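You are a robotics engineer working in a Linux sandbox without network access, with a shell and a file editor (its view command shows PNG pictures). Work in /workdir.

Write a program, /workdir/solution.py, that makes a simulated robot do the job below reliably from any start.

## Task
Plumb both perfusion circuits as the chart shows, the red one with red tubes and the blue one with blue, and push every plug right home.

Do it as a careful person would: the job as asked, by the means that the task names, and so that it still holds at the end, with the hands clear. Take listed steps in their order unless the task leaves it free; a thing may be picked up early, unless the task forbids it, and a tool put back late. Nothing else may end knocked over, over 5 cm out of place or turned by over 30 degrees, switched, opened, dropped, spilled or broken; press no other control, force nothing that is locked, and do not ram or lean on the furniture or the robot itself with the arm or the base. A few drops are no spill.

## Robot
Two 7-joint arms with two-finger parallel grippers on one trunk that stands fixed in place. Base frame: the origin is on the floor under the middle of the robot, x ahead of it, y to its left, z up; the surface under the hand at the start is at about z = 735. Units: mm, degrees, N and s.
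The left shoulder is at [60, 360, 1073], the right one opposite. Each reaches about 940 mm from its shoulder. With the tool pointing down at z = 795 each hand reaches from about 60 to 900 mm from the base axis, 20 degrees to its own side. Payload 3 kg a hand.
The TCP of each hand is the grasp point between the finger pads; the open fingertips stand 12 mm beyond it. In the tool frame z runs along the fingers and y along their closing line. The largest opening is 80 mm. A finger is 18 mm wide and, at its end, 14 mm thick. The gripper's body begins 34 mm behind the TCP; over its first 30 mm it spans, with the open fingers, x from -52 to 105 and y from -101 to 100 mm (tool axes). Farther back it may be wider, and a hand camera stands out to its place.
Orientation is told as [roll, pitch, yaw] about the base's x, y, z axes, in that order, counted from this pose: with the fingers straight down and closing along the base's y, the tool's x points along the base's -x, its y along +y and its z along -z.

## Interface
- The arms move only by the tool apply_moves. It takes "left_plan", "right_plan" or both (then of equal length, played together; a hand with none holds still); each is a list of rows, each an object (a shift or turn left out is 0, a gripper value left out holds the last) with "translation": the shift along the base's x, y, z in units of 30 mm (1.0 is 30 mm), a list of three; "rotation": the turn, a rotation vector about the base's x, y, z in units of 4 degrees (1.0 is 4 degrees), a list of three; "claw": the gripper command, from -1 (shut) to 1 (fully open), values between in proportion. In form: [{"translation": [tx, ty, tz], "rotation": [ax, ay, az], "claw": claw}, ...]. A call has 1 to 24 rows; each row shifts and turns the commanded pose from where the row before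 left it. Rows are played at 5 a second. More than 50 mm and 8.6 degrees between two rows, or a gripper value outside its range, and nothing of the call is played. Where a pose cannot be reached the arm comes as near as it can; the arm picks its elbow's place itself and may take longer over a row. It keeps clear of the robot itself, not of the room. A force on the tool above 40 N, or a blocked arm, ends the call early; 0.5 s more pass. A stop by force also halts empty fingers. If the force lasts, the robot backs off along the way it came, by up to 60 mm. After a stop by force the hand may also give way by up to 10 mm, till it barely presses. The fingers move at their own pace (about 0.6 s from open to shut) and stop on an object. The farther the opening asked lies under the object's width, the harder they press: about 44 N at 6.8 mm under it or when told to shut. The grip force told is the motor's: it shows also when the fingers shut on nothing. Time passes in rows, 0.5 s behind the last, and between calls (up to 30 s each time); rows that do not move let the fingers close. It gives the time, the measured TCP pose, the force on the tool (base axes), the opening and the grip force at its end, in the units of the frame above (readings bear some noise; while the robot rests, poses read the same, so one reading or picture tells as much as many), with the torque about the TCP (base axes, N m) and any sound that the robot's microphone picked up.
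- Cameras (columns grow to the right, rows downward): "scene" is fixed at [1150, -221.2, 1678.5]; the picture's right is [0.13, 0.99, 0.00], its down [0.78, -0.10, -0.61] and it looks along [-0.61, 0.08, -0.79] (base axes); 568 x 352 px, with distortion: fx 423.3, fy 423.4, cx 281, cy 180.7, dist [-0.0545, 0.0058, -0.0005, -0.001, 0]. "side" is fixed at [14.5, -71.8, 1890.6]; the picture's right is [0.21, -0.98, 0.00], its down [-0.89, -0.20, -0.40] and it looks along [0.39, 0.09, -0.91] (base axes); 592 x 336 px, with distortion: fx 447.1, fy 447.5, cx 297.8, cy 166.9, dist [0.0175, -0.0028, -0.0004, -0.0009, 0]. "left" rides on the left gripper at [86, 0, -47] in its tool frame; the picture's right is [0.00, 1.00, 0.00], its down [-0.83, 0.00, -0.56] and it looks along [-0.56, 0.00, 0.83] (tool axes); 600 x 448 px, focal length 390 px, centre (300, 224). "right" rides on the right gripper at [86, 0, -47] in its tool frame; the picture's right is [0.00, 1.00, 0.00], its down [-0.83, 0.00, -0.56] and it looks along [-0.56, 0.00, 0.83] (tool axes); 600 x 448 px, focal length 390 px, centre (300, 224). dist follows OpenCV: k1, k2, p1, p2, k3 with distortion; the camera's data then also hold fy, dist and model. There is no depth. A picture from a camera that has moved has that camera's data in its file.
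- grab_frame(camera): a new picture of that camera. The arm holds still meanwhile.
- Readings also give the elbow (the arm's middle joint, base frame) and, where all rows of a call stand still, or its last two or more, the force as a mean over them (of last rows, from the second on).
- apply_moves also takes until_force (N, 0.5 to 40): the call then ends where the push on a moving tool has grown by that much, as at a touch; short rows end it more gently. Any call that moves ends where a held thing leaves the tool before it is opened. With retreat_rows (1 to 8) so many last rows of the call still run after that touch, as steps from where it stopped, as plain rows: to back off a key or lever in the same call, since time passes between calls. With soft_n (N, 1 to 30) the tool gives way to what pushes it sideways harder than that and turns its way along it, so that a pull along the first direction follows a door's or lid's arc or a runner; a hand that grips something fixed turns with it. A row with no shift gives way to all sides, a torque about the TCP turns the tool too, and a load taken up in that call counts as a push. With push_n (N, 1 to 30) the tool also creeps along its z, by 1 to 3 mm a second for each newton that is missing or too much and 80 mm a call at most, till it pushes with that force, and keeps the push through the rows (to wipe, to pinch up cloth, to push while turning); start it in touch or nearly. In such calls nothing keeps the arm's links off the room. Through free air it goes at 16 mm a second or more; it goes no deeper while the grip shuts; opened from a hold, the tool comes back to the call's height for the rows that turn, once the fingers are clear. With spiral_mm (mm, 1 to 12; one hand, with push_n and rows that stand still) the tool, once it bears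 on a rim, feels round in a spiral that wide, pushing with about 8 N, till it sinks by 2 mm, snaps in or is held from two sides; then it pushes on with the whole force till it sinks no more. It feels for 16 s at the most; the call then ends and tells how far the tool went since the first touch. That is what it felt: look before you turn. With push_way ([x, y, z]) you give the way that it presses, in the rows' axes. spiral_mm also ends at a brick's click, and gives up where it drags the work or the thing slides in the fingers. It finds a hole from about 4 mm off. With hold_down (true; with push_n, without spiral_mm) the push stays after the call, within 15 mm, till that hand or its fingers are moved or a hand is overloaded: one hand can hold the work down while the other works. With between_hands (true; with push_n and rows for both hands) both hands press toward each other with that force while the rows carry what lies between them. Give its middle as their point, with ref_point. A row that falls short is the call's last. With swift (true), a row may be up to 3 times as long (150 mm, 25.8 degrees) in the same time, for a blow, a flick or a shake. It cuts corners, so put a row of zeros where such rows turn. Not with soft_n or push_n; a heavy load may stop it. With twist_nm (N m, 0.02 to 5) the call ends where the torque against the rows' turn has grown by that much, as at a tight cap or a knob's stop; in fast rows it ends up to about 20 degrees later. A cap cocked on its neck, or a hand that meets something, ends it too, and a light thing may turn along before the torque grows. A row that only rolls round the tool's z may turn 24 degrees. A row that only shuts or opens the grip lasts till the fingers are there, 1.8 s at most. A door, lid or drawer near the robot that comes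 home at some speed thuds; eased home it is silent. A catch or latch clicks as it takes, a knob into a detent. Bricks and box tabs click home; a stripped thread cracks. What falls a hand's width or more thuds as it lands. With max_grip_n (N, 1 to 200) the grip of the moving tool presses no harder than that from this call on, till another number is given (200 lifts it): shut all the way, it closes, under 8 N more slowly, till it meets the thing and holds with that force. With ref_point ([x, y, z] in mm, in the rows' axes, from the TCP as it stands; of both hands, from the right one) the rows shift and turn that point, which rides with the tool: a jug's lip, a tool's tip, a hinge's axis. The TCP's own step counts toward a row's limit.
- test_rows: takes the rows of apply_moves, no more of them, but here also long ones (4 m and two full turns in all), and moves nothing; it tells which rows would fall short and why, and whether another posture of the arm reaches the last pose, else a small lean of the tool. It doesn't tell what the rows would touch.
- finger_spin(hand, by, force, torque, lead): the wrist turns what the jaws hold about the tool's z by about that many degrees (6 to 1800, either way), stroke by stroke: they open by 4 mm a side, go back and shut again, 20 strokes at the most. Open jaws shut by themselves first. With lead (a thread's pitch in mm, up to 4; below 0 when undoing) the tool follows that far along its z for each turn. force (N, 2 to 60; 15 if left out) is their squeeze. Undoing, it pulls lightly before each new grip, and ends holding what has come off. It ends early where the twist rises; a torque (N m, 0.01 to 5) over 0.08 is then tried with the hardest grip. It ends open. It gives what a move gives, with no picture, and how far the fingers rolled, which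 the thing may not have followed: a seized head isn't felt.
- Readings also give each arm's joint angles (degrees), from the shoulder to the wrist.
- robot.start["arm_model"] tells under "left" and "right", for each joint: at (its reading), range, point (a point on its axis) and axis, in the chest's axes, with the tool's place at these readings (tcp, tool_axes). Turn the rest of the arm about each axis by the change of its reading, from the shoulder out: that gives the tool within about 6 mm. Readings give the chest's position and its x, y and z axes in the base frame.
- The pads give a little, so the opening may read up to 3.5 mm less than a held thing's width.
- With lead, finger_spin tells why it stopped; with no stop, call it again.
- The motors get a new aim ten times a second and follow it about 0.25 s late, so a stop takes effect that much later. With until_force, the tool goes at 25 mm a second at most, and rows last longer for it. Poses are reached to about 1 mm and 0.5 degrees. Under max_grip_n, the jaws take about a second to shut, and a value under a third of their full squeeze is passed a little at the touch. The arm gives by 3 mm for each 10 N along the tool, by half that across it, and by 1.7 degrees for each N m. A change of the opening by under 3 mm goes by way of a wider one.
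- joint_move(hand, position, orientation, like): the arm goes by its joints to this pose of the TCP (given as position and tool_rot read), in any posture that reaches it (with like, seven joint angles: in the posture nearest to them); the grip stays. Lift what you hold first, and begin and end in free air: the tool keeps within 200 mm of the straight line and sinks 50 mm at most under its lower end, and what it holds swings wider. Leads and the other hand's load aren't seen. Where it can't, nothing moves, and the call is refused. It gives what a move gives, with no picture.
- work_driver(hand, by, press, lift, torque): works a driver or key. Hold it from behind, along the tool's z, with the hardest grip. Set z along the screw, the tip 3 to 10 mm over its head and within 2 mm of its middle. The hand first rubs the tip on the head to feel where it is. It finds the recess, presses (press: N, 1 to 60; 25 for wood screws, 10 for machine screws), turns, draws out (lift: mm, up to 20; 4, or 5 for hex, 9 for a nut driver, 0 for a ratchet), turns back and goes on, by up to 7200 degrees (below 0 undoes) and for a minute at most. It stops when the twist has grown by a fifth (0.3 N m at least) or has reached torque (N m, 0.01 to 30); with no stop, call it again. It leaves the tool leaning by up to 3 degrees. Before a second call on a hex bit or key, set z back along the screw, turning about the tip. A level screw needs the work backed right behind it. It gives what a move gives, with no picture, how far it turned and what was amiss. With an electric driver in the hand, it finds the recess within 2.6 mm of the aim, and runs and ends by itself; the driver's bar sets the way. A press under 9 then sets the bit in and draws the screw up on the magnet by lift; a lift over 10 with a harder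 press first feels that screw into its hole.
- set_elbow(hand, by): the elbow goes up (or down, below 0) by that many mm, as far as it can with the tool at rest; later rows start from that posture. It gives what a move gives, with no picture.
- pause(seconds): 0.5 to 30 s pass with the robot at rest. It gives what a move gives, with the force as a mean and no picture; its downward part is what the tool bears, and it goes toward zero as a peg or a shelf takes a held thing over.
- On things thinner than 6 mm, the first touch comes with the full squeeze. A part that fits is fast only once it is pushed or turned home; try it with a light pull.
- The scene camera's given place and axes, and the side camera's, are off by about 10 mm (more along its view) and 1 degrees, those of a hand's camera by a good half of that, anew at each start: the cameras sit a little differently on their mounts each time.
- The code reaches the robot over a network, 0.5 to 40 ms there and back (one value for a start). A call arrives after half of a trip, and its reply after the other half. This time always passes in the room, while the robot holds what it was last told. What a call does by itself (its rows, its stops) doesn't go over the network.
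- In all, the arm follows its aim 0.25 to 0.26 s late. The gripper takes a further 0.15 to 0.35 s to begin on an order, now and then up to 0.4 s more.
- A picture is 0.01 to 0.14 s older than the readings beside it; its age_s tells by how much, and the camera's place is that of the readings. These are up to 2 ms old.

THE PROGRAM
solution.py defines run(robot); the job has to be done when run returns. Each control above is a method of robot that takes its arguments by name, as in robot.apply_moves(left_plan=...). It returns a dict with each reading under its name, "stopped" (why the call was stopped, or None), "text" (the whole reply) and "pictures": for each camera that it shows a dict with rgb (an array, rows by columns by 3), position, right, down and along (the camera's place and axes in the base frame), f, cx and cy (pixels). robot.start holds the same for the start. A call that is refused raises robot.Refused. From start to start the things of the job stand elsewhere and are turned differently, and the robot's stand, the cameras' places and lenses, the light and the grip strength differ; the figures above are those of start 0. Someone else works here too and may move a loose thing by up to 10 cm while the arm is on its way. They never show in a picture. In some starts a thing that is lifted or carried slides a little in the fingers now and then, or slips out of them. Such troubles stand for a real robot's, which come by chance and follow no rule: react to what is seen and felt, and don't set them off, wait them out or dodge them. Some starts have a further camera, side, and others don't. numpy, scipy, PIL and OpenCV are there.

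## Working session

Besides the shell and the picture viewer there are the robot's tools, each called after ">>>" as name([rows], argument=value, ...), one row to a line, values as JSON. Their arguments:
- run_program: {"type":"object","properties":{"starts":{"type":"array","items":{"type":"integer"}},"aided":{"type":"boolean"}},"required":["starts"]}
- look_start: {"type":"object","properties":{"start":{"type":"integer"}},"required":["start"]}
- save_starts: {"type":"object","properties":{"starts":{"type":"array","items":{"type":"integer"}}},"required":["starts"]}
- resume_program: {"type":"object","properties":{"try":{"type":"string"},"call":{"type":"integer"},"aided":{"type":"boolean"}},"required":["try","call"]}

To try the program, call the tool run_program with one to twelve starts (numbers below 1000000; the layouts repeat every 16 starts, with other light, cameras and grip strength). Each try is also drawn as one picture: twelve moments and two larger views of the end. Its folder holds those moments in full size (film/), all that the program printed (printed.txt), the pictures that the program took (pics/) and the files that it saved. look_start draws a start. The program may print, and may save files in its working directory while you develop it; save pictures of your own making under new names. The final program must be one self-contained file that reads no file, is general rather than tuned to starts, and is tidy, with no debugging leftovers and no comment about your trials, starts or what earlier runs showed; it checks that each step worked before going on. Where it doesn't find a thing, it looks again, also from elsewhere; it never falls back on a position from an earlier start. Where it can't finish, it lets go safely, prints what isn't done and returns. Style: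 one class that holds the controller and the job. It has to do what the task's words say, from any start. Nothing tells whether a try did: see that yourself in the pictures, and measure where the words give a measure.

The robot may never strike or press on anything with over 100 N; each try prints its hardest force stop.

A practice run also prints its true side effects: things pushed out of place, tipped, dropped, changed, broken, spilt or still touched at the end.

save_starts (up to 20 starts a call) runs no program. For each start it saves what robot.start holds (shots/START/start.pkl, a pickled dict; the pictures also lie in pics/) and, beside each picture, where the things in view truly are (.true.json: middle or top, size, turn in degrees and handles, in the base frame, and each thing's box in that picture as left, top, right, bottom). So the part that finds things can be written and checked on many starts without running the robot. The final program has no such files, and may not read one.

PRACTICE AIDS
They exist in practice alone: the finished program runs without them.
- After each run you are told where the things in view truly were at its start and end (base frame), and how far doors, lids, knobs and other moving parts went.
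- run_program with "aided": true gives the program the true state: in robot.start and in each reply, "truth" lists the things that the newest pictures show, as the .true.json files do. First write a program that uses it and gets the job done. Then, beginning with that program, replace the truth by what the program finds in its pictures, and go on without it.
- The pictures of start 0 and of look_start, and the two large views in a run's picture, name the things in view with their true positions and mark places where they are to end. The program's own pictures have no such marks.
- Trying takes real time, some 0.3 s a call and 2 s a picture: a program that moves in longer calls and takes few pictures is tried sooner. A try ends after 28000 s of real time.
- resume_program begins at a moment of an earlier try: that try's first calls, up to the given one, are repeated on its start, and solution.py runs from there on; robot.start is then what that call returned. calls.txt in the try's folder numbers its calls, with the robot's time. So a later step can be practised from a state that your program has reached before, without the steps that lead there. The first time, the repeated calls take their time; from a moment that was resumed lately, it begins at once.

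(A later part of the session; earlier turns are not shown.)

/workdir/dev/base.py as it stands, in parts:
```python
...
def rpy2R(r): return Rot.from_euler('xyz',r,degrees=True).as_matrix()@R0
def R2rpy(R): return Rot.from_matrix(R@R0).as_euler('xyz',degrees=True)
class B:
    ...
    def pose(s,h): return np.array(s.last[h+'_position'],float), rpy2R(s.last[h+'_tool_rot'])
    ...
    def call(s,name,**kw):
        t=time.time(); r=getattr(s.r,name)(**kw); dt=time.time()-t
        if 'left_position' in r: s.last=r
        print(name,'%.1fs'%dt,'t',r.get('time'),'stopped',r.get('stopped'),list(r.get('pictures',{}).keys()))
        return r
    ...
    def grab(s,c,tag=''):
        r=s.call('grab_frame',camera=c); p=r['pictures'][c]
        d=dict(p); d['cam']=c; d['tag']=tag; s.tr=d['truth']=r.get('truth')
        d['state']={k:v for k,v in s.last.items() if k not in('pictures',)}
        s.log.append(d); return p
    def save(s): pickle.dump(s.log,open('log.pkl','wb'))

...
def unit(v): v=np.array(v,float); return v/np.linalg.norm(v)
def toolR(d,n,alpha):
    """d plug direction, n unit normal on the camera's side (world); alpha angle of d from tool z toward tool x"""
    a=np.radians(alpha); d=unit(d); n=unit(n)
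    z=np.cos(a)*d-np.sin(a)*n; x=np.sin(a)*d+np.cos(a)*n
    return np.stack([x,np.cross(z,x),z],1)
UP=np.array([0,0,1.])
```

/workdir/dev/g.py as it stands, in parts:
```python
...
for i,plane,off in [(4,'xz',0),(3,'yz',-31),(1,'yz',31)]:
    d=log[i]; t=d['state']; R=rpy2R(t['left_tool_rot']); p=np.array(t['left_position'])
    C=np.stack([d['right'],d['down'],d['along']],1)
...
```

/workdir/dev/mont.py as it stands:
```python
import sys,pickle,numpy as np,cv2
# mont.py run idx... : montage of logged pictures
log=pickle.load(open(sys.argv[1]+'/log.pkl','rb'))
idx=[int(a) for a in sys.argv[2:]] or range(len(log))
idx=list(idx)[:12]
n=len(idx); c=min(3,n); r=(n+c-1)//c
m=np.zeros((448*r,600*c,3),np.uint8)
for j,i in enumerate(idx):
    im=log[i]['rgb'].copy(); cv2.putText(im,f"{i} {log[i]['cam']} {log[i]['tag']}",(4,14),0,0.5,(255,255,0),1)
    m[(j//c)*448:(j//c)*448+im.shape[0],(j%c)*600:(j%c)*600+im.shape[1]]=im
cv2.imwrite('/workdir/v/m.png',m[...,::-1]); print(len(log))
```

```bash
cd /workdir; R=$(ls -d runs/* | tail -1); grep -v grab_frame $R/printed.txt | sed 's/array//; s/.name.: .red plug., //; s/.size.: \[13.0, 13.0, 30.0\], //' | cut -c1-300
```

```text
TRIAL (1.2, 0) (0, 0)
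  (([1.2, 0. , 2.6]), [-0.5, 0.1, 0.5], None, [])
  -2 (([ 0.7, -0.1,  0.1]), [-2.2, 0.3, 1.2], None, [])
  -5 (([ 0.8,  0. , -2. ]), [-3.5, 0.5, 4.3], None, [])
  -8 (([ 0.6, -0.1, -4. ]), [-3.8, 1.1, 7.6], None, [])
  -12 (([ 0.8,  0.1, -7.9]), [-3.8, 0.6, 8.7], None, ['heard: snap'])
   {'centre': [410.0, 46.0, 784.0], 'yaw': -89.0, 'tilt': 1, 'foot_top_z': [769.0, 799.0]}
  (([1.2, 0.1, 7. ]), [0.3, -0.5, -0.3], None, ['heard: pop'])
TRIAL (2, 0) (0, 0)
  (([ 2.1, -0.1,  3.3]), [-0.6, 0.3, -0.5], None, [])
  -2 (([ 1.4, -0.2,  0.2]), [-1.9, 0.0, 0.5], None, [])
  -5 (([ 1. , -0.1, -1.9]), [-3.7, 1.7, 4.4], None, [])
  -8 (([ 1.3, -0.2, -5. ]), [-3.4, 1.2, 6.6], None, [])
  -12 (([ 1. ,  0.1, -7.7]), [-4.8, 4.5, 9.7], None, ['heard: snap'])
   {'centre': [410.0, 46.0, 784.0], 'yaw': -89.0, 'tilt': 2, 'foot_top_z': [769.0, 799.0]}
  (([ 2.1, -0.4,  6.4]), [-0.1, -0.7, 0.1], None, ['heard: pop'])
TRIAL (0, 2) (0, 0)
  (([0.2, 1.9, 1.5]), [0.8, 0.5, 0.2], None, [])
  -2 (([0.3, 2.7, 0.2]), [0.6, 0.9, 3.3], None, [])
  -5 (([ 0.5,  1.9, -0.4]), [-0.6, -0.4, 12.9], None, [])
   {'centre': [410.0, 48.0, 792.0], 'yaw': -89.0, 'tilt': 2, 'foot_top_z': [776.0, 807.0]}
  (([0. , 1.7, 7.8]), [-0.2, -0.1, 0.4], None, [])
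TRIAL (-2.8, 0) (0, 0)
  (([-3.3,  0.2,  3.3]), [0.4, -0.2, 0.1], None, [])
  -2 (([-3.2, -0.2,  0. ]), [-0.2, 0.4, 1.9], None, [])
  -5 (([-3.2, -0.2, -0.1]), [0.5, 0.6, 12.7], None, [])
   {'centre': [406.0, 46.0, 792.0], 'yaw': -89.0, 'tilt': 2, 'foot_top_z': [777.0, 807.0]}
  (([-2.7, -0.8,  6.8]), [0.0, -0.6, 0.3], None, [])
TRIAL (0, -2.8) (0, 0)
  (([-0.3, -3.6,  2.9]), [-0.3, -0.2, -1.1], None, [])
  -2 (([ 0.7, -3.8,  0.2]), [0.3, 0.8, 6.6], None, [])
  -5 (([ 0.7, -3.8,  0.3]), [0.4, -0.9, 11.7], None, [])
   {'centre': [410.0, 42.0, 792.0], 'yaw': -89.0, 'tilt': 2, 'foot_top_z': [777.0, 807.0]}
  (([-0.1, -2.6,  6.3]), [-0.4, -0.3, 0.1], None, [])
TRIAL (0, 4) (0, 0)
  (([-0.3,  4.4,  1.7]), [-0.2, 0.1, 0.8], None, [])
  -2 (([0.3, 3.9, 0.1]), [0.6, 0.2, 4.0], None, [])
  -5 (([ 0.5,  3.8, -0. ]), [0.6, 0.8, 16.6], None, [])
   {'centre': [410.0, 50.0, 792.0], 'yaw': -89.0, 'tilt': 2, 'foot_top_z': [777.0, 807.0]}
  (([0.3, 3.2, 6.8]), [0.2, -0.2, -0.2], None, [])
TRIAL (0, 0) (6, 0)
  (([ 0.8, -0.7,  1.9]), [0.6, 1.4, -0.9], None, [])
  -2 (([ 1.2, -0.1, -1.6]), [4.8, 0.9, 2.9], None, [])
  -5 (([ 1.3, -0. , -3.6]), [2.5, 0.7, 6.0], None, [])
  -8 (([ 1.2,  0.1, -5.8]), [2.7, 1.3, 6.8], None, [])
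  -12 (([ 1.1,  0.3, -7.1]), [3.3, -0.6, 11.8], None, ['heard: snap'])
   {'centre': [410.0, 45.0, 785.0], 'yaw': -89.0, 'tilt': 6, 'foot_top_z': [769.0, 800.0]}
  (([-0.2, -0.2,  5.9]), [-0.1, 0.1, 1.0], None, ['heard: pop'])
TRIAL (0, 0) (0, 8)
  (([0.5, 0.3, 2. ]), [-0.7, 0.0, -0.1], None, [])
  -2 (([ 0.4, -0. , -0.7]), [3.2, -2.1, 1.2], None, [])
  -5 (([ 0.7,  0.1, -2.4]), [5.2, -1.2, 5.2], None, [])
  -8 (([ 0.5, -0.1, -5.3]), [5.4, 1.2, 7.9], None, [])
  -12 (([ 0.1, -0.1, -7. ]), [3.5, 1.2, 12.8], None, ['heard: snap'])
   {'centre': [412.0, 46.0, 785.0], 'yaw': -89.0, 'tilt': 9, 'foot_top_z': [769.0, 801.0]}
  (([ 1.8, -0.3,  6.3]), [0.1, 0.3, -0.9], None, ['heard: pop'])
TRIAL (0, 0) (0, 14)
  (([ 0.6, -0.6,  2.2]), [-0.4, -0.3, 0.0], None, [])
  -2 (([ 0.4,  0. , -0.4]), [1.7, -0.6, 1.1], None, [])
  -5 (([ 0.7, -0.2, -2.6]), [3.7, -0.2, 4.5], None, [])
  -8 (([ 0.7, -0. , -3.6]), [5.4, 0.1, 10.2], None, [])
  -12 (([-0. , -0. , -6.3]), [4.5, 1.5, 16.1], None, ['heard: snap'])
   {'centre': [413.0, 46.0, 785.0], 'yaw': -89.0, 'tilt': 15, 'foot_top_z': [769.0, 801.0]}
  (([ 2.3, -0.1,  6.3]), [0.3, -0.1, 0.6], None, ['heard: pop'])
TRIAL (0, 0) (0, 22)
  (([2.6, 0.1, 1.8]), [0.7, 0.4, -0.9], None, [])
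  -2 (([ 0.6, -0.1, -0.9]), [2.4, -0.3, 1.6], None, [])
  -5 (([ 0.7,  0. , -2.1]), [3.1, 0.0, 5.5], None, [])
  -8 (([ 0.4, -0.2, -2.9]), [8.4, 0.9, 10.9], None, [])
  -12 (([ 0.1, -0. , -3.9]), [9.8, 2.2, 18.1], None, [])
   {'centre': [415.0, 46.0, 787.0], 'yaw': -89.0, 'tilt': 22, 'foot_top_z': [771.0, 803.0]}
  (([3.8, 0.4, 6.9]), [0.3, -0.4, -0.1], None, [])
TRIAL (0, 0) (0, 32)
  (([1.9, 1.4, 1.9]), [1.0, 0.4, -0.2], None, [])
  -2 (([0.8, 0.2, 0.1]), [3.2, -0.3, 1.0], None, [])
  -5 (([ 0.4, -0.2, -1.2]), [4.5, -0.3, 3.6], None, [])
  -8 (([ 0.3, -0.2, -1.8]), [5.6, 1.6, 9.1], None, [])
  -12 (([ 0.3, -0. , -2.4]), [10.0, 3.0, 15.7], None, [])
   {'centre': [418.0, 46.0, 787.0], 'yaw': -89.0, 'tilt': 32, 'foot_top_z': [771.0, 803.0]}
  (([4.5, 0.6, 6.2]), [0.2, -1.2, -0.4], None, [])
```

```bash
cd /workdir; cat > dev/rig0.py <<'EOF'
import sys,json; sys.path.insert(0,'dev')
from base import *
from scipy.optimize import minimize
from scipy.ndimage import map_coordinates
def proj(p,P):
    C=np.stack([p['right'],p['down'],p['along']],1); q=(P-p['position'])@C
    n=q[...,:2]/q[...,2:]
    if 'dist' in p:
        k=p['dist']; r2=(n**2).sum(-1,keepdims=True); n=n*(1+k[0]*r2+k[1]*r2**2)
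    return n*p['f']+[p['cx'],p['cy']]
pts=[];lab=[]
for s,l in((1,0),(-1,1)):
    for (u,v,z,r) in[(109,185,88,12),(-21,185,88,12),(122,65,86,15)]:
        for a in range(6): pts.append((u+r*np.cos(a*1.047),s*(v+r*np.sin(a*1.047)),z)); lab.append(l)
    for u in(-42,-22):
        for v in(22,42,62,82): pts.append((u,s*v,50)); lab.append(l)
    for v in(80,100,120,140,156): pts.append((-134,s*v,21)); lab.append(l)
pts=np.array(pts,float);lab=np.array(lab)
out={}
for st in range(16):
    d=pickle.load(open(f'shots/{st}/start.pkl','rb')); maps=[]
    for c in('scene','side'):
        p=d['pictures'][c]; im=p['rgb'].astype('f')+8; r,g,b=im.transpose(2,0,1)
        red=np.clip((r-np.maximum(g,b))/r*3-.6,0,1); blue=np.clip((b-r)/b*3-1,0,1)
        maps.append((p,[cv2.GaussianBlur(m,(0,0),1.5) for m in(red,blue)]))
    def score(X):
        X=np.atleast_2d(X); c,s=np.cos(np.radians(X[:,2:])),np.sin(np.radians(X[:,2:]))
        P=np.stack([X[:,:1]+c*pts[:,0]-s*pts[:,1],X[:,1:2]+s*pts[:,0]+c*pts[:,1],735+pts[:,2]+0*c],-1); t=0
        for p,m in maps:
            uv=proj(p,P)
            for l in(0,1): t=t+map_coordinates(m[l],[uv[:,lab==l,1],uv[:,lab==l,0]],order=1).mean(1)
        return t
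    G=np.stack(np.meshgrid(np.arange(400,700,10),np.arange(-250,200,10),np.arange(-30,31,5)),-1).reshape(-1,3).astype(float)
    x=G[np.argmax(score(G))]
    r=minimize(lambda x:-score(x)[0],x,method='Nelder-Mead')
    T=json.load(open(f'shots/{st}/pics/000_scene.true.json'))['things']
    c,s=np.cos(np.radians(r.x[2])),np.sin(np.radians(r.x[2]))
    pl=[np.array(t['centre'][:2])-r.x[:2] for t in T if 'plug' in t['name']]
    print(st,np.round(r.x,1),round(-r.fun,2),[(int(c*a+s*b),int(-s*a+c*b)) for a,b in pl]); out[st]=list(r.x)
json.dump(out,open('dev/rigs.json','w'))
EOF
python3 dev/rig0.py
```

```text
0 [ 507.7 -105.9    0. ] 1.4 [(-39, 263), (221, 278), (-179, 310), (78, 274), (-87, 359), (172, 365), (-154, 503), (87, 402), (-189, -278), (70, -300)]
1 [624.7 -55.5   0. ] 1.88 [(-72, 247), (165, 355), (-32, 295), (222, 352), (-145, 343), (114, 308), (-113, 305), (146, 271), (-63, -249), (182, -338)]
2 [503.5 -58.7   0. ] 1.64 [(-131, 277), (129, 254), (-61, 339), (199, 369), (-187, 367), (73, 343), (-84, 518), (158, 419), (-116, -259), (139, -314)]
3 [529.4  48.6   0. ] 2.25 [(26, 247), (265, 355), (-94, 323), (154, 241), (-33, 395), (226, 361), (-78, 481), (179, 440), (-108, -301), (151, -271)]
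4 [560.8 -43.   -0. ] 2.67 [(-41, 283), (209, 207), (-172, 240), (85, 202), (-20, 323), (235, 271), (-158, 388), (100, 426), (-126, -261), (134, -289)]
5 [505.6 -57.5   0. ] 1.23 [(-135, 245), (125, 218), (-38, 247), (177, 395), (-14, 356), (236, 280), (-108, 362), (126, 477), (-71, -323), (181, -391)]
6 [ 501. -144.    0.] 1.6 [(-202, 267), (59, 260), (-179, 308), (82, 319), (-78, 387), (181, 352), (-109, 502), (124, 384), (-170, -263), (91, -253)]
7 [535.6 -74.   -0. ] 1.49 [(-41, 267), (219, 282), (-86, 324), (175, 338), (-161, 348), (81, 271), (-158, 474), (87, 382), (-38, -309), (221, -275)]
8 [571.9 -47.4   0. ] 2.41 [(-93, 354), (156, 276), (-162, 309), (96, 280), (-115, 318), (138, 383), (-164, 382), (95, 416), (-31, -256), (224, -311)]
9 [626.8 -92.5   0. ] 2.47 [(-60, 278), (200, 304), (-109, 309), (151, 286), (-134, 356), (127, 342), (-39, 322), (214, 386), (-42, -348), (215, -320)]
10 [578.9  -6.6   0. ] 1.59 [(-173, 267), (87, 292), (-92, 315), (164, 361), (-173, 347), (87, 370), (-98, 492), (152, 417), (-75, -247), (182, -290)]
11 [ 477.5 -164.3    0. ] 1.9 [(-181, 295), (80, 296), (-97, 326), (157, 265), (-103, 365), (158, 369), (-137, 520), (108, 430), (-113, -253), (148, -253)]
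12 [628.7 -38.6   0. ] 2.54 [(-74, 236), (186, 220), (-92, 316), (164, 268), (-141, 366), (119, 351), (-173, 399), (88, 392), (-102, -262), (146, -341)]
13 [578.4 -68.9   0. ] 2.49 [(-115, 287), (146, 272), (-49, 344), (211, 315), (-81, 413), (179, 437), (-136, 372), (114, 448), (-149, -262), (110, -230)]
14 [518.4 -35.6   0. ] 1.46 [(-63, 260), (194, 305), (-10, 290), (249, 254), (-88, 353), (168, 408), (-140, 363), (92, 244), (-146, -296), (115, -291)]
15 [ 526.6 -145.8    0. ] 2.07 [(-127, 229), (116, 324), (-80, 337), (154, 224), (-76, 355), (184, 368), (-169, 420), (88, 465), (-95, -261), (166, -271)]
```

```bash
cd /workdir; cat > dev/ortho0.py <<'EOF'
import sys,json; sys.path.insert(0,'dev')
from base import *
exec(open('dev/rig0.py').read().split('pts=[]')[0])
rigs=json.load(open('dev/rigs.json'))
tiles=[]
for st in [0,1,3,4,6,7,9,11,12,13,15,10]:
    d=pickle.load(open(f'shots/{st}/start.pkl','rb')); p=d['pictures']['scene' if st not in(3,6) else 'side']
    x0,y0,_=rigs[str(st)]
    v,u=np.meshgrid(np.arange(800,-900,-3.),np.arange(600,-400,-3.))
    uv=proj(p,np.stack([u+x0,v+y0,0*u+735],-1)).astype('f')
    im=cv2.remap(p['rgb'],uv[...,0],uv[...,1],cv2.INTER_LINEAR); im=(255*(im/255.)**.7).astype('uint8')
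    for k in range(-800,800,200): cv2.line(im,((800-k)//3,0),((800-k)//3,400),(0,255,0),1); cv2.putText(im,str(k),((800-k)//3,12),0,.4,(255,255,0))
    for k in range(-200,600,200): cv2.line(im,(0,(600-k)//3),(600,(600-k)//3),(0,255,0),1)
    cv2.putText(im,f'{st}: {x0:.0f} {y0:.0f}',(5,325),0,.6,(255,255,0),2)
    tiles.append(im)
cv2.imwrite('v/m.png',np.vstack([np.hstack(tiles[i:i+3]) for i in range(0,12,3)])[...,::-1])
EOF
python3 dev/ortho0.py
```

```text
(no output)
```

View /workdir/v/m.png

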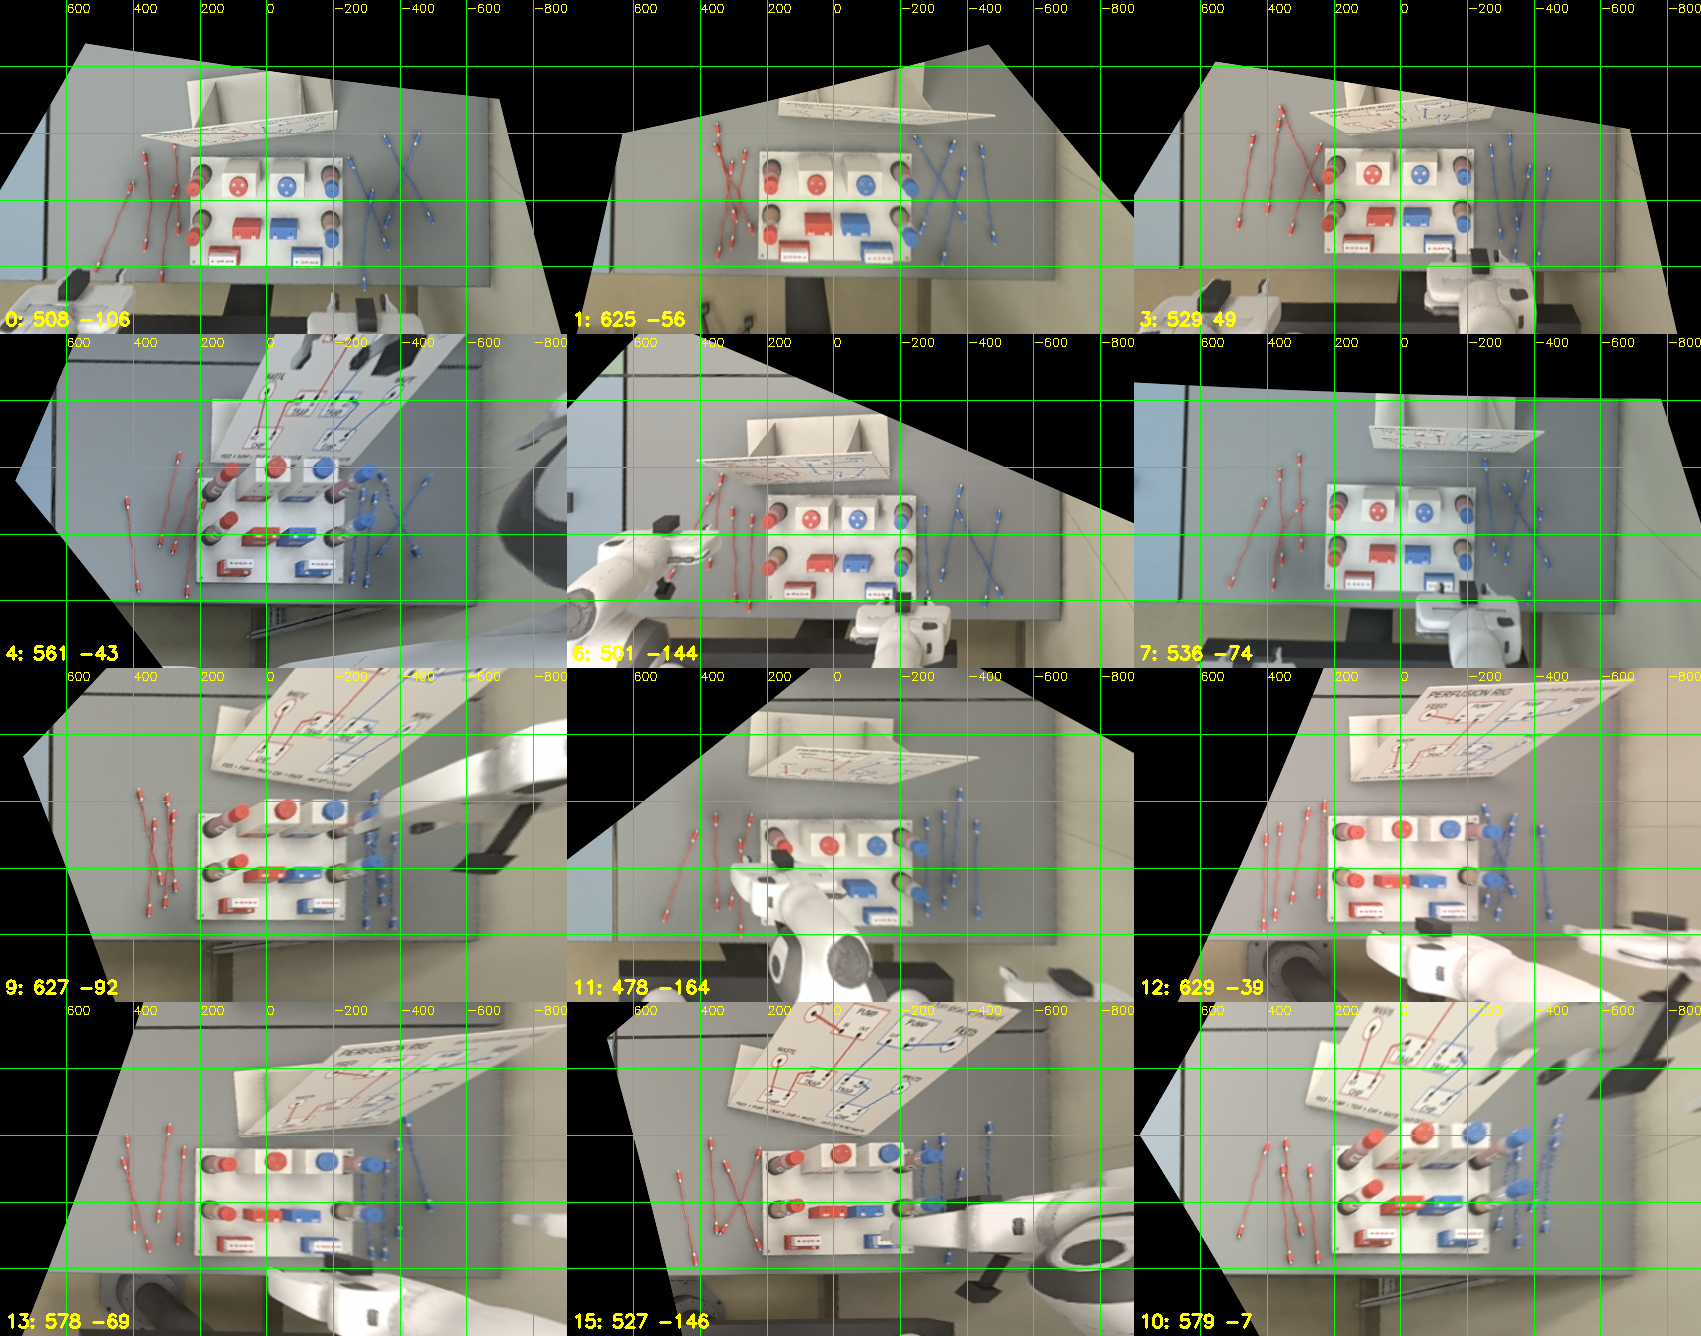

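```bash
cd /workdir; cat > dev/kin.py <<'EOF'
import sys; sys.path.insert(0,'/workdir/dev')
from base import *
class Arm:
    def __init__(s,m,chest):
        s.at=np.radians(m['at']); s.lo,s.hi=np.radians(m['range']).T
        s.pt=np.array(m['point'])+chest; s.ax=np.array([unit(a) for a in m['axis']])
        s.tcp=np.array(m['tcp'])+chest; s.R=np.array(m['tool_axes']).T
        s.K=np.array([np.cross(np.eye(3),a) for a in s.ax]); s.K2=s.K@s.K
    def fk(s,q):
        n=len(q); R=np.tile(np.eye(3),(n,1,1)); t=np.zeros((n,3)); P=[];A=[]
        d=q-s.at
        for j in range(7):
            p=R@s.pt[j]+t; P.append(p); A.append(R@s.ax[j])
            R=R@(np.eye(3)+np.sin(d[:,j])[:,None,None]*s.K[j]+(1-np.cos(d[:,j]))[:,None,None]*s.K2[j])
            t=p-R@s.pt[j]
        return R@s.tcp+t,R@s.R,np.stack(P,1),np.stack(A,1)
    def ik(s,p,R,q,it=60,soft=35):
        q=q.copy(); soft=np.radians(soft)
        for i in range(it):
            t,Q,P,A=s.fk(q)
            e=np.concatenate([(p-t)/300,Rot.from_matrix(R@Q.transpose(0,2,1)).as_rotvec()],1)
            J=np.concatenate([np.cross(A,t[:,None]-P)/300,A],2).transpose(0,2,1)
            g=(np.maximum(0,s.lo+soft-q)**2-np.maximum(0,q-s.hi+soft)**2)/soft*(1.0 if i<it-6 else 0)
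            dq=g+(J.transpose(0,2,1)@np.linalg.solve(J@J.transpose(0,2,1)+1e-3*np.eye(6),(e-(J@g[...,None])[...,0])[...,None]))[...,0]
            q=np.clip(q+dq*np.minimum(1,0.35/np.abs(dq).max(1,keepdims=True).clip(1e-9)),s.lo,s.hi)
        ok=np.linalg.norm(e,axis=1)<0.005
        return q,np.where(ok,np.degrees(np.minimum(q-s.lo,s.hi-q).min(1)),-1)
st=pickle.load(open('/workdir/shots/0/start.pkl','rb'))
ARM={h:Arm(st['arm_model'][h],np.array(st['chest position'])) for h in('left','right')}
if __name__=='__main__':
    log=pickle.load(open('runs/004_start0/log.pkl','rb'))
    for d in log[::3]:
        t=d['state']; p,R,P,A=ARM['left'].fk(np.radians([t['left_joint angles']])); print(np.round(p[0]-t['left_position'],1),np.round(R2rpy(R[0])-t['left_tool_rot'],1))
    rng=np.random.default_rng(0)
    ports=dict(F=(109,185,823),TI=(-31,30,785),TO=(-31,74,785),CI=(-116,90,777),CO=(-116,146,777),W=(-21,185,823))
    azs=np.arange(-180,180,30)
    for h,sg in(('left',1),('right',-1)):
      for rig in[(480,-165),(500,50),(640,-60)]:
        for alpha in(45,30):
          print(h,rig,'alpha',alpha,'az (0 front, 90 outer)',azs)
          for k in('TI','CI','CO','F'):
            u,v,z=ports[k]; Rs=[];ps=[]
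            for az in np.radians(azs):
                n=np.array([-np.cos(az),sg*np.sin(az),0]); Rs.append(toolR(-UP,n,alpha)); ps.append(np.array([rig[0]+u,rig[1]+sg*v,z+16])+9*n)
            a=ARM[h]; S=16
            q0=np.tile(a.at,(len(ps)*S,1))+rng.normal(size=(len(ps)*S,7))*[.7,.4,.7,.2,.8,.3,1.6]
            q,m=a.ik(np.repeat(ps,S,0),np.repeat(Rs,S,0),q0.clip(a.lo,a.hi))
            P=a.fk(q)[2]; m=np.where((P[:,3,2]>1000)&(P[:,3,1]>rig[1]-660+90),m,-1)
            print('  ',k,np.round(m.reshape(-1,S).max(1)).astype(int))
EOF
python3 dev/kin.py
```

```text
[-0.7 -0.1 -0.3] [-0.   0.1 -0.1]
[0.1 0.1 0.2] [ 0.1 -0.  -0.1]
[ 0.2  0.5 -0.1] [ 0.1 -0.1  0. ]
[-0.4  0.   0.2] [ 0.  -0.  -0.1]
[-0.1  0.4  0.1] [-0.1  0.   0.1]
left (480, -165) alpha 45 az (0 front, 90 outer) [-180 -150 -120  -90  -60  -30    0   30   60   90  120  150]
   TI [41 25 -1 -1 14 29 37 30 23 57 60 50]
   CI [57 46 40 30 18 30 33 14 14 43 46 57]
   CO [60 52 44 32 19 33 26 16 12 37 39 51]
   F [36 -1 21 10 26 35 22 28 48 59 61 49]
left (480, -165) alpha 30 az (0 front, 90 outer) [-180 -150 -120  -90  -60  -30    0   30   60   90  120  150]
   TI [47 44 37 23 21 33 44 33 45 54 62 55]
   CI [61 34 35 33 24 38 39 33 39 44 44 50]
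   CO [52 55 47 27 28 37 33 32 34 38 37 44]
   F [48 42 26 15 32 42 37 41 55 59 64 57]
left (500, 50) alpha 45 az (0 front, 90 outer) [-180 -150 -120  -90  -60  -30    0   30   60   90  120  150]
   TI [53 33 34 13 27 33 30 12 29 37 48 58]
   CI [48 49 33 28 29 21 23  1 19 22 30 41]
   CO [45 45 29 24 23 19 14 -1 19 19 29 38]
   F [43 36 24 23 33 26 25 29 44 54 63 54]
left (500, 50) alpha 30 az (0 front, 90 outer) [-180 -150 -120  -90  -60  -30    0   30   60   90  120  150]
   TI [56 52 32 27 35 37 26 32 38 37 45 52]
   CI [37 42 42 23 28 22 27 20 24 22 27 33]
   CO [35 36 29 28 22 21 19 14 22 18 23 30]
   F [48 29 25 32 42 34 44 45 45 53 62 58]
left (640, -60) alpha 45 az (0 front, 90 outer) [-180 -150 -120  -90  -60  -30    0   30   60   90  120  150]
   TI [-1 -1 -1  1 21 33 25 27 47 57 51 37]
   CI [46 40 32 19 24 36 34 17 32 50 60 55]
   CO [49 37 28 20 28 38 28 14 36 45 57 57]
   F [-1 -1 -1 10 29 34 27 46 57 51 36 -1]
left (640, -60) alpha 30 az (0 front, 90 outer) [-180 -150 -120  -90  -60  -30    0   30   60   90  120  150]
   TI [37 28 22  8 29 34 43 44 48 59 54 46]
   CI [54 45 31 20 33 43 28 33 46 50 58 61]
   CO [57 48 32 20 36 41 24 34 44 46 54 61]
   F [-1 -1 -1 17 34 51 46 48 57 53 43 -1]
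right (480, -165) alpha 45 az (0 front, 90 outer) [-180 -150 -120  -90  -60  -30    0   30   60   90  120  150]
   TI [55 33 30 24 30 26 18  7 29 28 40 49]
   CI [37 33 34 29 17 21 -1  1 17 15 25 32]
   CO [36 36 27 23 12 15 -1  7 21 16 26 32]
   F [32 30 21 30 36 31 20 39 41 54 61 53]
right (480, -165) alpha 30 az (0 front, 90 outer) [-180 -150 -120  -90  -60  -30    0   30   60   90  120  150]
   TI [45 47 41 29 29 25 28 25 33 27 35 41]
   CI [28 32 29 21 14 21 11  9 17 14 19 26]
   CO [29 27 22 16 16 15  7 11 20 13 20 26]
   F [50 33 22 36 36 39 34 39 42 51 59 50]
right (500, 50) alpha 45 az (0 front, 90 outer) [-180 -150 -120  -90  -60  -30    0   30   60   90  120  150]
   TI [51 43 31 24 22 33 33 19 25 47 55 60]
   CI [55 50 42 33 23 31 31 11 13 30 37 48]
   CO [52 54 34 12 26 25 29  4 18 25 33 42]
   F [43 33 24 17 32 39 31 25 50 56 62 52]
right (500, 50) alpha 30 az (0 front, 90 outer) [-180 -150 -120  -90  -60  -30    0   30   60   90  120  150]
   TI [58 51 37 26 31 40 35 32 47 47 53 62]
   CI [48 50 38 26 33 33 31 29 31 33 35 42]
   CO [42 47 35 32 32 27 33 25 27 27 30 36]
   F [52 41 29 25 33 46 33 38 50 55 65 61]
right (640, -60) alpha 45 az (0 front, 90 outer) [-180 -150 -120  -90  -60  -30    0   30   60   90  120  150]
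   TI [35 29 22 12 28 38 31 21 52 60 56 46]
   CI [52 44 31 20 31 33 20 12 38 42 54 59]
   CO [47 31 33 21 33 33 15 14 37 41 52 53]
   F [-1 -1 -1 19 32 33 32 45 60 52 37 -1]
right (640, -60) alpha 30 az (0 front, 90 outer) [-180 -150 -120  -90  -60  -30    0   30   60   90  120  150]
   TI [49 40 27 19 35 44 30 35 51 59 61 54]
   CI [56 43 31 25 43 37 39 36 41 42 49 57]
   CO [51 41 27 30 37 36 36 36 37 40 48 54]
   F [-1 -1  4 27 43 47 48 57 61 56 46 33]
```

```bash
cd /workdir; cat > dev/proto.py <<'EOF'
from scipy.spatial.transform import Slerp
O=np.array([526.,-100.3,0])
PORT=dict(F=(109.5,185,823),PI=(83.6,89,785),PO=(83.6,41,785),TI=(-30.8,30,785.2),TO=(-30.8,74,785.2),CI=(-115.8,90,777.2),CO=(-115.8,146,777.2),W=(-20.7,185,823))
X=np.array([1.,0,0])
def azv(a): a=np.radians(a); return np.array([-np.cos(a),np.sin(a),0])
class P(B):
    def __init__(s,robot):
        B.__init__(s,robot); s.cmd={h:s.pose(h) for h in('left','right')}; s.tr=robot.start.get('truth')
    def path(s,poses,h='left',step=25,rstep=6,settle=1,claw=None,**kw):
        rows=[]
        for p,R in poses:
            d=p-s.cmd[h][0]; w=np.degrees(Rot.from_matrix(R@s.cmd[h][1].T).as_rotvec())
            n=max(1,int(np.ceil(max(np.linalg.norm(d)/step,np.linalg.norm(w)/rstep))))
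            rows+=[{'translation':list(d/30/n),'rotation':list(w/4/n)} for _ in range(n)]; s.cmd[h]=(np.array(p,float),R)
        rows+=[{} for _ in range(settle)]
        if claw is not None: rows[0]['claw']=claw
        for i in range(0,len(rows),24):
            r=s.last=s.r.apply_moves(**{h+'_plan':rows[i:i+24]},**kw)
            ex=[l for l in r['text'].split('\n') if not l.startswith(('left','right','chest','time'))]
            if ex: print('   ',ex)
            if r['stopped']: s.cmd[h]=s.pose(h); break
        print(h,r['time'],'err',np.round(s.pose(h)[0]-poses[-1][0],1),'F',r[h+'_force'],'w',r[h+'_grip_width'],np.round(r[h+'_joint angles']).astype(int),r['stopped'] or '')
        return r
    def claw(s,w,h='left',**kw):
        s.last=s.r.apply_moves(**{h+'_plan':[{'claw':w/40-1}]},**kw); print('claw',s.last[h+'_grip_width'],s.last[h+'_force'])
    def call(s,name,**kw): return getattr(s.r,name)(**kw)
    def plug(s,tube,end):
        t=s.tr[3*tube+1+end]; c=np.array(t['centre']); tilt=np.radians(t['tilt']); a=np.radians(t['yaw']+90)
        hor=np.array([np.cos(a),np.sin(a),0]); cs=np.array(s.tr[3*tube]['corners']); e=cs[np.argmin(np.linalg.norm((cs-c),axis=1))]
        if hor@(c-e)<0: hor=-hor
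        d=hor*np.sin(tilt)-UP*np.cos(tilt)
        return c+15*d,d
    def pick(s,tip,d,alpha,off,back=70):
        n=unit(UP-d*d[2]); R=toolR(d,n,alpha); tcp=tip-24*d+off*n
        a=UP if d[2]>-.2 else -R[:,2]
        s.path([(tcp+back*a+60*UP,R),(tcp+back*a,R)],claw=-.25); s.grab('left','pre')
        s.path([(tcp,R)],step=12); s.claw(0); s.grab('left','held')
        s.alpha=alpha; s.tip=R.T@(tip-tcp)
    def calib(s,tube,end):
        s.grab('left','hover'); t=s.tr[3*tube+1+end]; print(t); p,R=s.pose('left'); a=np.radians(s.alpha)
        s.tip=R.T@(np.array(t['centre'])-p)+15*np.array([np.sin(a),0,np.cos(a)]); s.tip[1]=0; print('tip',s.tip)
    def at(s,tip,d,n):
        R=toolR(d,n,s.alpha); return (O+np.array(tip)-R@s.tip,R)
    def insert(s,k,n,tube,end):
        d=X if k[0]=='P' else -UP; o=np.array(PORT[k])
        s.path([s.at(o-12*d,d,n)]); s.calib(tube,end); s.grab('right',k)
        s.path([s.at(o-2*d,d,n)])
        r=s.r.apply_moves(left_plan=[{}]*3,push_n=14,push_way=list(d),spiral_mm=4); s.last=r
        print([l for l in r['text'].split('\n') if not l.startswith(('left','right','chest'))],r['stopped'],r['left_force'])
        s.cmd['left']=p,R=s.pose('left'); print('depth',np.round(p+R@s.tip-O-o,1))
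        s.claw(26); s.path([(p-25*R[:,2],R),(p-60*R[:,2]+90*UP,R)]); s.grab('right','done '+k); print(s.tr[3*tube:3*tube+3])
EOF
cat dev/base.py dev/proto.py > solution.py; cat >> solution.py <<'EOF'
def run(robot):
    b=P(robot)
    b.path([(np.array([470,-330,1000.]),rpy2R([50,15,20]))],h='right',step=40,rstep=8)
    b.path([(np.array([600,260,1000.]),rpy2R([0,0,-90]))],step=40,rstep=8)
    tip,d=b.plug(2,1); b.pick(tip,d,50,9)
    p,R=b.cmd['left']
    b.path([(p+[-40,0,130],R),(p+[-60,0,230],R),b.at((0,89,970),X,UP),b.at((0,89,830),X,UP),b.at((55,89,800),X,UP)])
    b.grab('right','carry')
    b.insert('PI',UP,2,1)
    b.path([(O+[-100,100,1000],rpy2R([0,0,-90])),(O+[-100,100,950],rpy2R([0,20,0]))],step=40,rstep=8); b.grab('left','tail');b.grab('right','tail')
    tip,d=b.plug(2,0); print(tip-O,d); b.pick(tip,d,45,6)
    dn=lambda az,t:(azv(az)*np.sin(np.radians(t))-UP*np.cos(np.radians(t)),azv(az)*np.cos(np.radians(t))+UP*np.sin(np.radians(t)))
    b.path([b.at((-160,95,810),*dn(0,55)),b.at((-90,170,860),*dn(40,40))]); b.grab('right','carry')
    b.path([b.at((40,210,870),*dn(80,20)),b.at((109,185,860),*dn(100,0))])
    b.insert('F',azv(100),2,0)
    b.grab('scene');b.grab('side')
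    b.save()
EOF
```

```text
(no output)
```

>>> run_program(starts=[0], aided=true)

```text
start 0: the program ran to its end; ended at 56 s after 40 calls; force stops 0; side effects: none; picture: runs/007_start0/film.png
truly, at the start (base frame, mm): red tube middle [598.0, 164.0, 739.0]; red plug middle [468.0, 158.0, 741.0], turned -88.0 degrees; red plug middle [729.0, 173.0, 741.0], turned -86.0 degrees; red tube middle [458.0, 194.0, 739.0]; red plug middle [328.0, 205.0, 741.0], turned -91.0 degrees; red plug middle [586.0, 169.0, 741.0], turned -104.0 degrees; red tube middle [551.0, 248.0, 739.0]; red plug middle [420.0, 254.0, 741.0], turned -97.0 degrees; red plug middle [680.0, 260.0, 741.0], turned -79.0 degrees; red tube middle [474.0, 347.0, 739.0]; red plug middle [353.0, 398.0, 741.0], turned -113.0 degrees; red plug middle [595.0, 297.0, 741.0], turned -113.0 degrees; blue tube middle [448.0, -388.0, 739.0]; blue plug middle [318.0, -384.0, 741.0], turned -87.0 degrees; blue plug middle [578.0, -406.0, 741.0], turned -100.0 degrees; blue tube middle [552.0, -399.0, 739.0]
truly, at the end (base frame, mm): red tube middle [598.0, 164.0, 739.0]; red plug middle [468.0, 158.0, 741.0], turned -88.0 degrees; red plug middle [729.0, 173.0, 741.0], turned -86.0 degrees; red tube middle [458.0, 194.0, 739.0]; red plug middle [328.0, 205.0, 741.0], turned -91.0 degrees; red plug middle [586.0, 169.0, 741.0], turned -104.0 degrees; red tube middle [585.0, 36.0, 840.0]; red plug middle [635.0, 85.0, 830.0], turned 171.0 degrees; red plug middle [603.0, -11.0, 785.0], turned -90.0 degrees; red tube middle [474.0, 347.0, 739.0]; red plug middle [353.0, 398.0, 741.0], turned -113.0 degrees; red plug middle [595.0, 297.0, 741.0], turned -113.0 degrees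; blue tube middle [448.0, -388.0, 739.0]; blue plug middle [318.0, -384.0, 741.0], turned -87.0 degrees; blue plug middle [578.0, -406.0, 741.0], turned -100.0 degrees; blue tube middle [552.0, -399.0, 739.0]
 measured one [-0.4, -0.4, 0.6]
depth [8.3 0.6 0.1]
claw 26.5 [-0.5, -0.7, 0.3]
left 29.4 err [-0.5  0.2 -1.6] F [-0.4, 0.1, -0.1] w 26.5 [ 33  17   4 124 -77  24 -75] 
[{'name': 'red tube', 'centre': [472.0, -7.0, 781.0], 'corners': [[582.0, -11.0, 786.0], [364.0, -3.0, 768.0], [364.0, -3.0, 768.0], [582.0, -11.0, 786.0]], 'top_z': 786.0}, {'name': 'red plug', 'centre': [345.0, -2.0, 760.0], 'size': [13.0, 13.0, 30.0], 'yaw': -92.0, 'tilt': 66, 'foot_top_z': [748.0, 772.0]}, {'name': 'red plug', 'centre': [603.0, -11.0, 785.0], 'size': [13.0, 13.0, 30.0], 'yaw': -90.0, 'tilt': 89, 'foot_top_z': [779.0, 792.0]}]
left 35.7 err [ 0.3  0.1 -1.6] F [-0.2, -0.2, 0.8] w 26.5 [ 31  12  10 121  12  63  34] 
[-194.69483426   98.77823415  753.89895035] [-0.91298895  0.03188228 -0.40673664]
left 37.8 err [ 0.6  0.9 -0.1] F [0.5, 0.1, 0.6] w 29.9 [ 33  20  12 130  14  47  32] 
left 39.7 err [ 0.2 -0.3 -0.6] F [0.1, -0.9, -0.7] w 29.9 [ 36  28  11 132  16  37  31] 
claw 11.7 [0.0, 0.4, 0.1]
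left 43.9 err [ 0.4 -1.  -1.4] F [-0.4, 0.1, -1.5] w 11.7 [ 32   8   6 143  -2  24   0] 
left 47.2 err [ 0.6  0.4 -2.6] F [0.7, -0.1, 0.4] w 11.7 [ -10   34   30  110   44   44 -119] 
left 48.4 err [-0.3 -0.7 -2.1] F [-0.4, 0.5, 0.1] w 11.7 [ -10   37   29  109   44   42 -121] 
{'name': 'red plug', 'centre': [635.0, 85.0, 848.0], 'size': [13.0, 13.0, 30.0], 'yaw': 171.0, 'tilt': 1, 'foot_top_z': [832.0, 863.0]}
tip [13.35672044  0.         20.45423871]
left 49.4 err [-0.5  0.4 -1. ] F [-0.9, 2.9, 2.9] w 11.7 [ -10   38   29  109   44   42 -121] 
['time: 52.6', 'the left tool went since the first touch: [-0.2, 0.4, -6.4]', 'heard: snap', 'stopped in row 3 (left hand): it sank and bears again, or is held from two sides; the commanded pose is now the measured one'] stopped in row 3 (left hand): it sank and bears again, or is held from two sides; the commanded pose is now the measured one [0.3, 0.2, 1.0]
depth [-0.5  0.4 -7.2]
claw 25.8 [0.4, -0.4, 0.2]
left 55.7 err [-0.   1.1  0.6] F [0.3, -0.2, 0.2] w 25.8 [ -17   24   30  111   43   55 -116] 
[{'name': 'red tube', 'centre': [585.0, 36.0, 840.0], 'corners': [[635.0, 85.0, 856.0], [635.0, 85.0, 856.0], [548.0, 6.0, 804.0], [582.0, -11.0, 786.0]], 'top_z': 879.0}, {'name': 'red plug', 'centre': [635.0, 85.0, 830.0], 'size': [13.0, 13.0, 30.0], 'yaw': 171.0, 'tilt': 1, 'foot_top_z': [815.0, 845.0]}, {'name': 'red plug', 'centre': [603.0, -11.0, 785.0], 'size': [13.0, 13.0, 30.0], 'yaw': -90.0, 'tilt': 89, 'foot_top_z': [779.0, 792.0]}]
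```

```bash
cd /workdir; R=$(ls -d runs/* | tail -1); python3 dev/mont.py $R 1 2 3 4 5 6 8 9 10 11 12 13; cut -c1-600 $R/printed.txt
```

```text
16
right 2.2 err [ 0.8 -0.3  0. ] F [-0.3, -0.1, 0.6] w 80.2 [ -4   4  -8 128  34  90 -39] 
left 5.3 err [ 0.2 -0.4  0.6] F [0.4, -0.6, 0.7] w 79.9 [  5   5   5 123  -1  52 -79] 
left 9.7 err [-1.8  0.5 -0.7] F [-0.1, 0.2, -1.0] w 29.8 [  13   33   -7  114 -120   10  -43] 
left 11.7 err [-2.3 -0.2  0.2] F [-2.9, 0.2, 3.4] w 29.8 [   9   42   -2  109 -130   14  -33] 
claw 11.6 [-2.5, 2.4, 3.4]
left 20.7 err [-1.5  0.6  1.1] F [0.0, 0.2, -0.3] w 11.6 [ 37  33   0 117 -98  23 -51] 
left 21.6 err [-0.8  0.8  1.6] F [0.0, -0.3, 1.0] w 11.6 [ 36  36   0 113 -99  22 -51] 
{'name': 'red plug', 'centre': [584.0, -11.0, 787.0], 'size': [13.0, 13.0, 30.0], 'yaw': -90.0, 'tilt': 90, 'foot_top_z': [781.0, 793.0]}
tip [14.59115604  0.         23.41964633]
left 22.7 err [-1.   0.1  1.4] F [-0.3, -0.2, -0.1] w 11.6 [ 35  37   0 112 -99  22 -52] 
['time: 26.1', 'the left tool went since the first touch: [5.5, 0.0, 0.2]', 'heard: snap', 'stopped in row 3 (left hand): it sank and bears again, or is held from two sides; the commanded pose is now the measured one'] stopped in row 3 (left hand): it sank and bears again, or is held from two sides; the commanded pose is now the measured one [-0.4, -0.4, 0.6]
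depth [8.3 0.6 0.1]
claw 26.5 [-0.5, -0.7, 0.3]
left 29.4 err [-0.5  0.2 -1.6] F [-0.4, 0.1, -0.1] w 26.5 [ 33  17   4 124 -77  24 -75] 
[{'name': 'red tube', 'centre': [472.0, -7.0, 781.0], 'corners': [[582.0, -11.0, 786.0], [364.0, -3.0, 768.0], [364.0, -3.0, 768.0], [582.0, -11.0, 786.0]], 'top_z': 786.0}, {'name': 'red plug', 'centre': [345.0, -2.0, 760.0], 'size': [13.0, 13.0, 30.0], 'yaw': -92.0, 'tilt': 66, 'foot_top_z': [748.0, 772.0]}, {'name': 'red plug', 'centre': [603.0, -11.0, 785.0], 'size': [13.0, 13.0, 30.0], 'yaw': -90.0, 'tilt': 89, 'foot_top_z': [779.0, 792.0]}]
left 35.7 err [ 0.3  0.1 -1.6] F [-0.2, -0.2, 0.8] w 26.5 [ 31  12  10 121  12  63  34] 
[-194.69483426   98.77823415  753.89895035] [-0.91298895  0.03188228 -0.40673664]
left 37.8 err [ 0.6  0.9 -0.1] F [0.5, 0.1, 0.6] w 29.9 [ 33  20  12 130  14  47  32] 
left 39.7 err [ 0.2 -0.3 -0.6] F [0.1, -0.9, -0.7] w 29.9 [ 36  28  11 132  16  37  31] 
claw 11.7 [0.0, 0.4, 0.1]
left 43.9 err [ 0.4 -1.  -1.4] F [-0.4, 0.1, -1.5] w 11.7 [ 32   8   6 143  -2  24   0] 
left 47.2 err [ 0.6  0.4 -2.6] F [0.7, -0.1, 0.4] w 11.7 [ -10   34   30  110   44   44 -119] 
left 48.4 err [-0.3 -0.7 -2.1] F [-0.4, 0.5, 0.1] w 11.7 [ -10   37   29  109   44   42 -121] 
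{'name': 'red plug', 'centre': [635.0, 85.0, 848.0], 'size': [13.0, 13.0, 30.0], 'yaw': 171.0, 'tilt': 1, 'foot_top_z': [832.0, 863.0]}
tip [13.35672044  0.         20.45423871]
left 49.4 err [-0.5  0.4 -1. ] F [-0.9, 2.9, 2.9] w 11.7 [ -10   38   29  109   44   42 -121] 
['time: 52.6', 'the left tool went since the first touch: [-0.2, 0.4, -6.4]', 'heard: snap', 'stopped in row 3 (left hand): it sank and bears again, or is held from two sides; the commanded pose is now the measured one'] stopped in row 3 (left hand): it sank and bears again, or is held from two sides; the commanded pose is now the measured one [0.3, 0.2, 1.0]
depth [-0.5  0.4 -7.2]
claw 25.8 [0.4, -0.4, 0.2]
left 55.7 err [-0.   1.1  0.6] F [0.3, -0.2, 0.2] w 25.8 [ -17   24   30  111   43   55 -116] 
[{'name': 'red tube', 'centre': [585.0, 36.0, 840.0], 'corners': [[635.0, 85.0, 856.0], [635.0, 85.0, 856.0], [548.0, 6.0, 804.0], [582.0, -11.0, 786.0]], 'top_z': 879.0}, {'name': 'red plug', 'centre': [635.0, 85.0, 830.0], 'size': [13.0, 13.0, 30.0], 'yaw': 171.0, 'tilt': 1, 'foot_top_z': [815.0, 845.0]}, {'name': 'red plug', 'centre': [603.0, -11.0, 785.0], 'size': [13.0, 13.0, 30.0], 'yaw': -90.0, 'tilt': 89, 'foot_top_z': [779.0, 792.0]}]
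```

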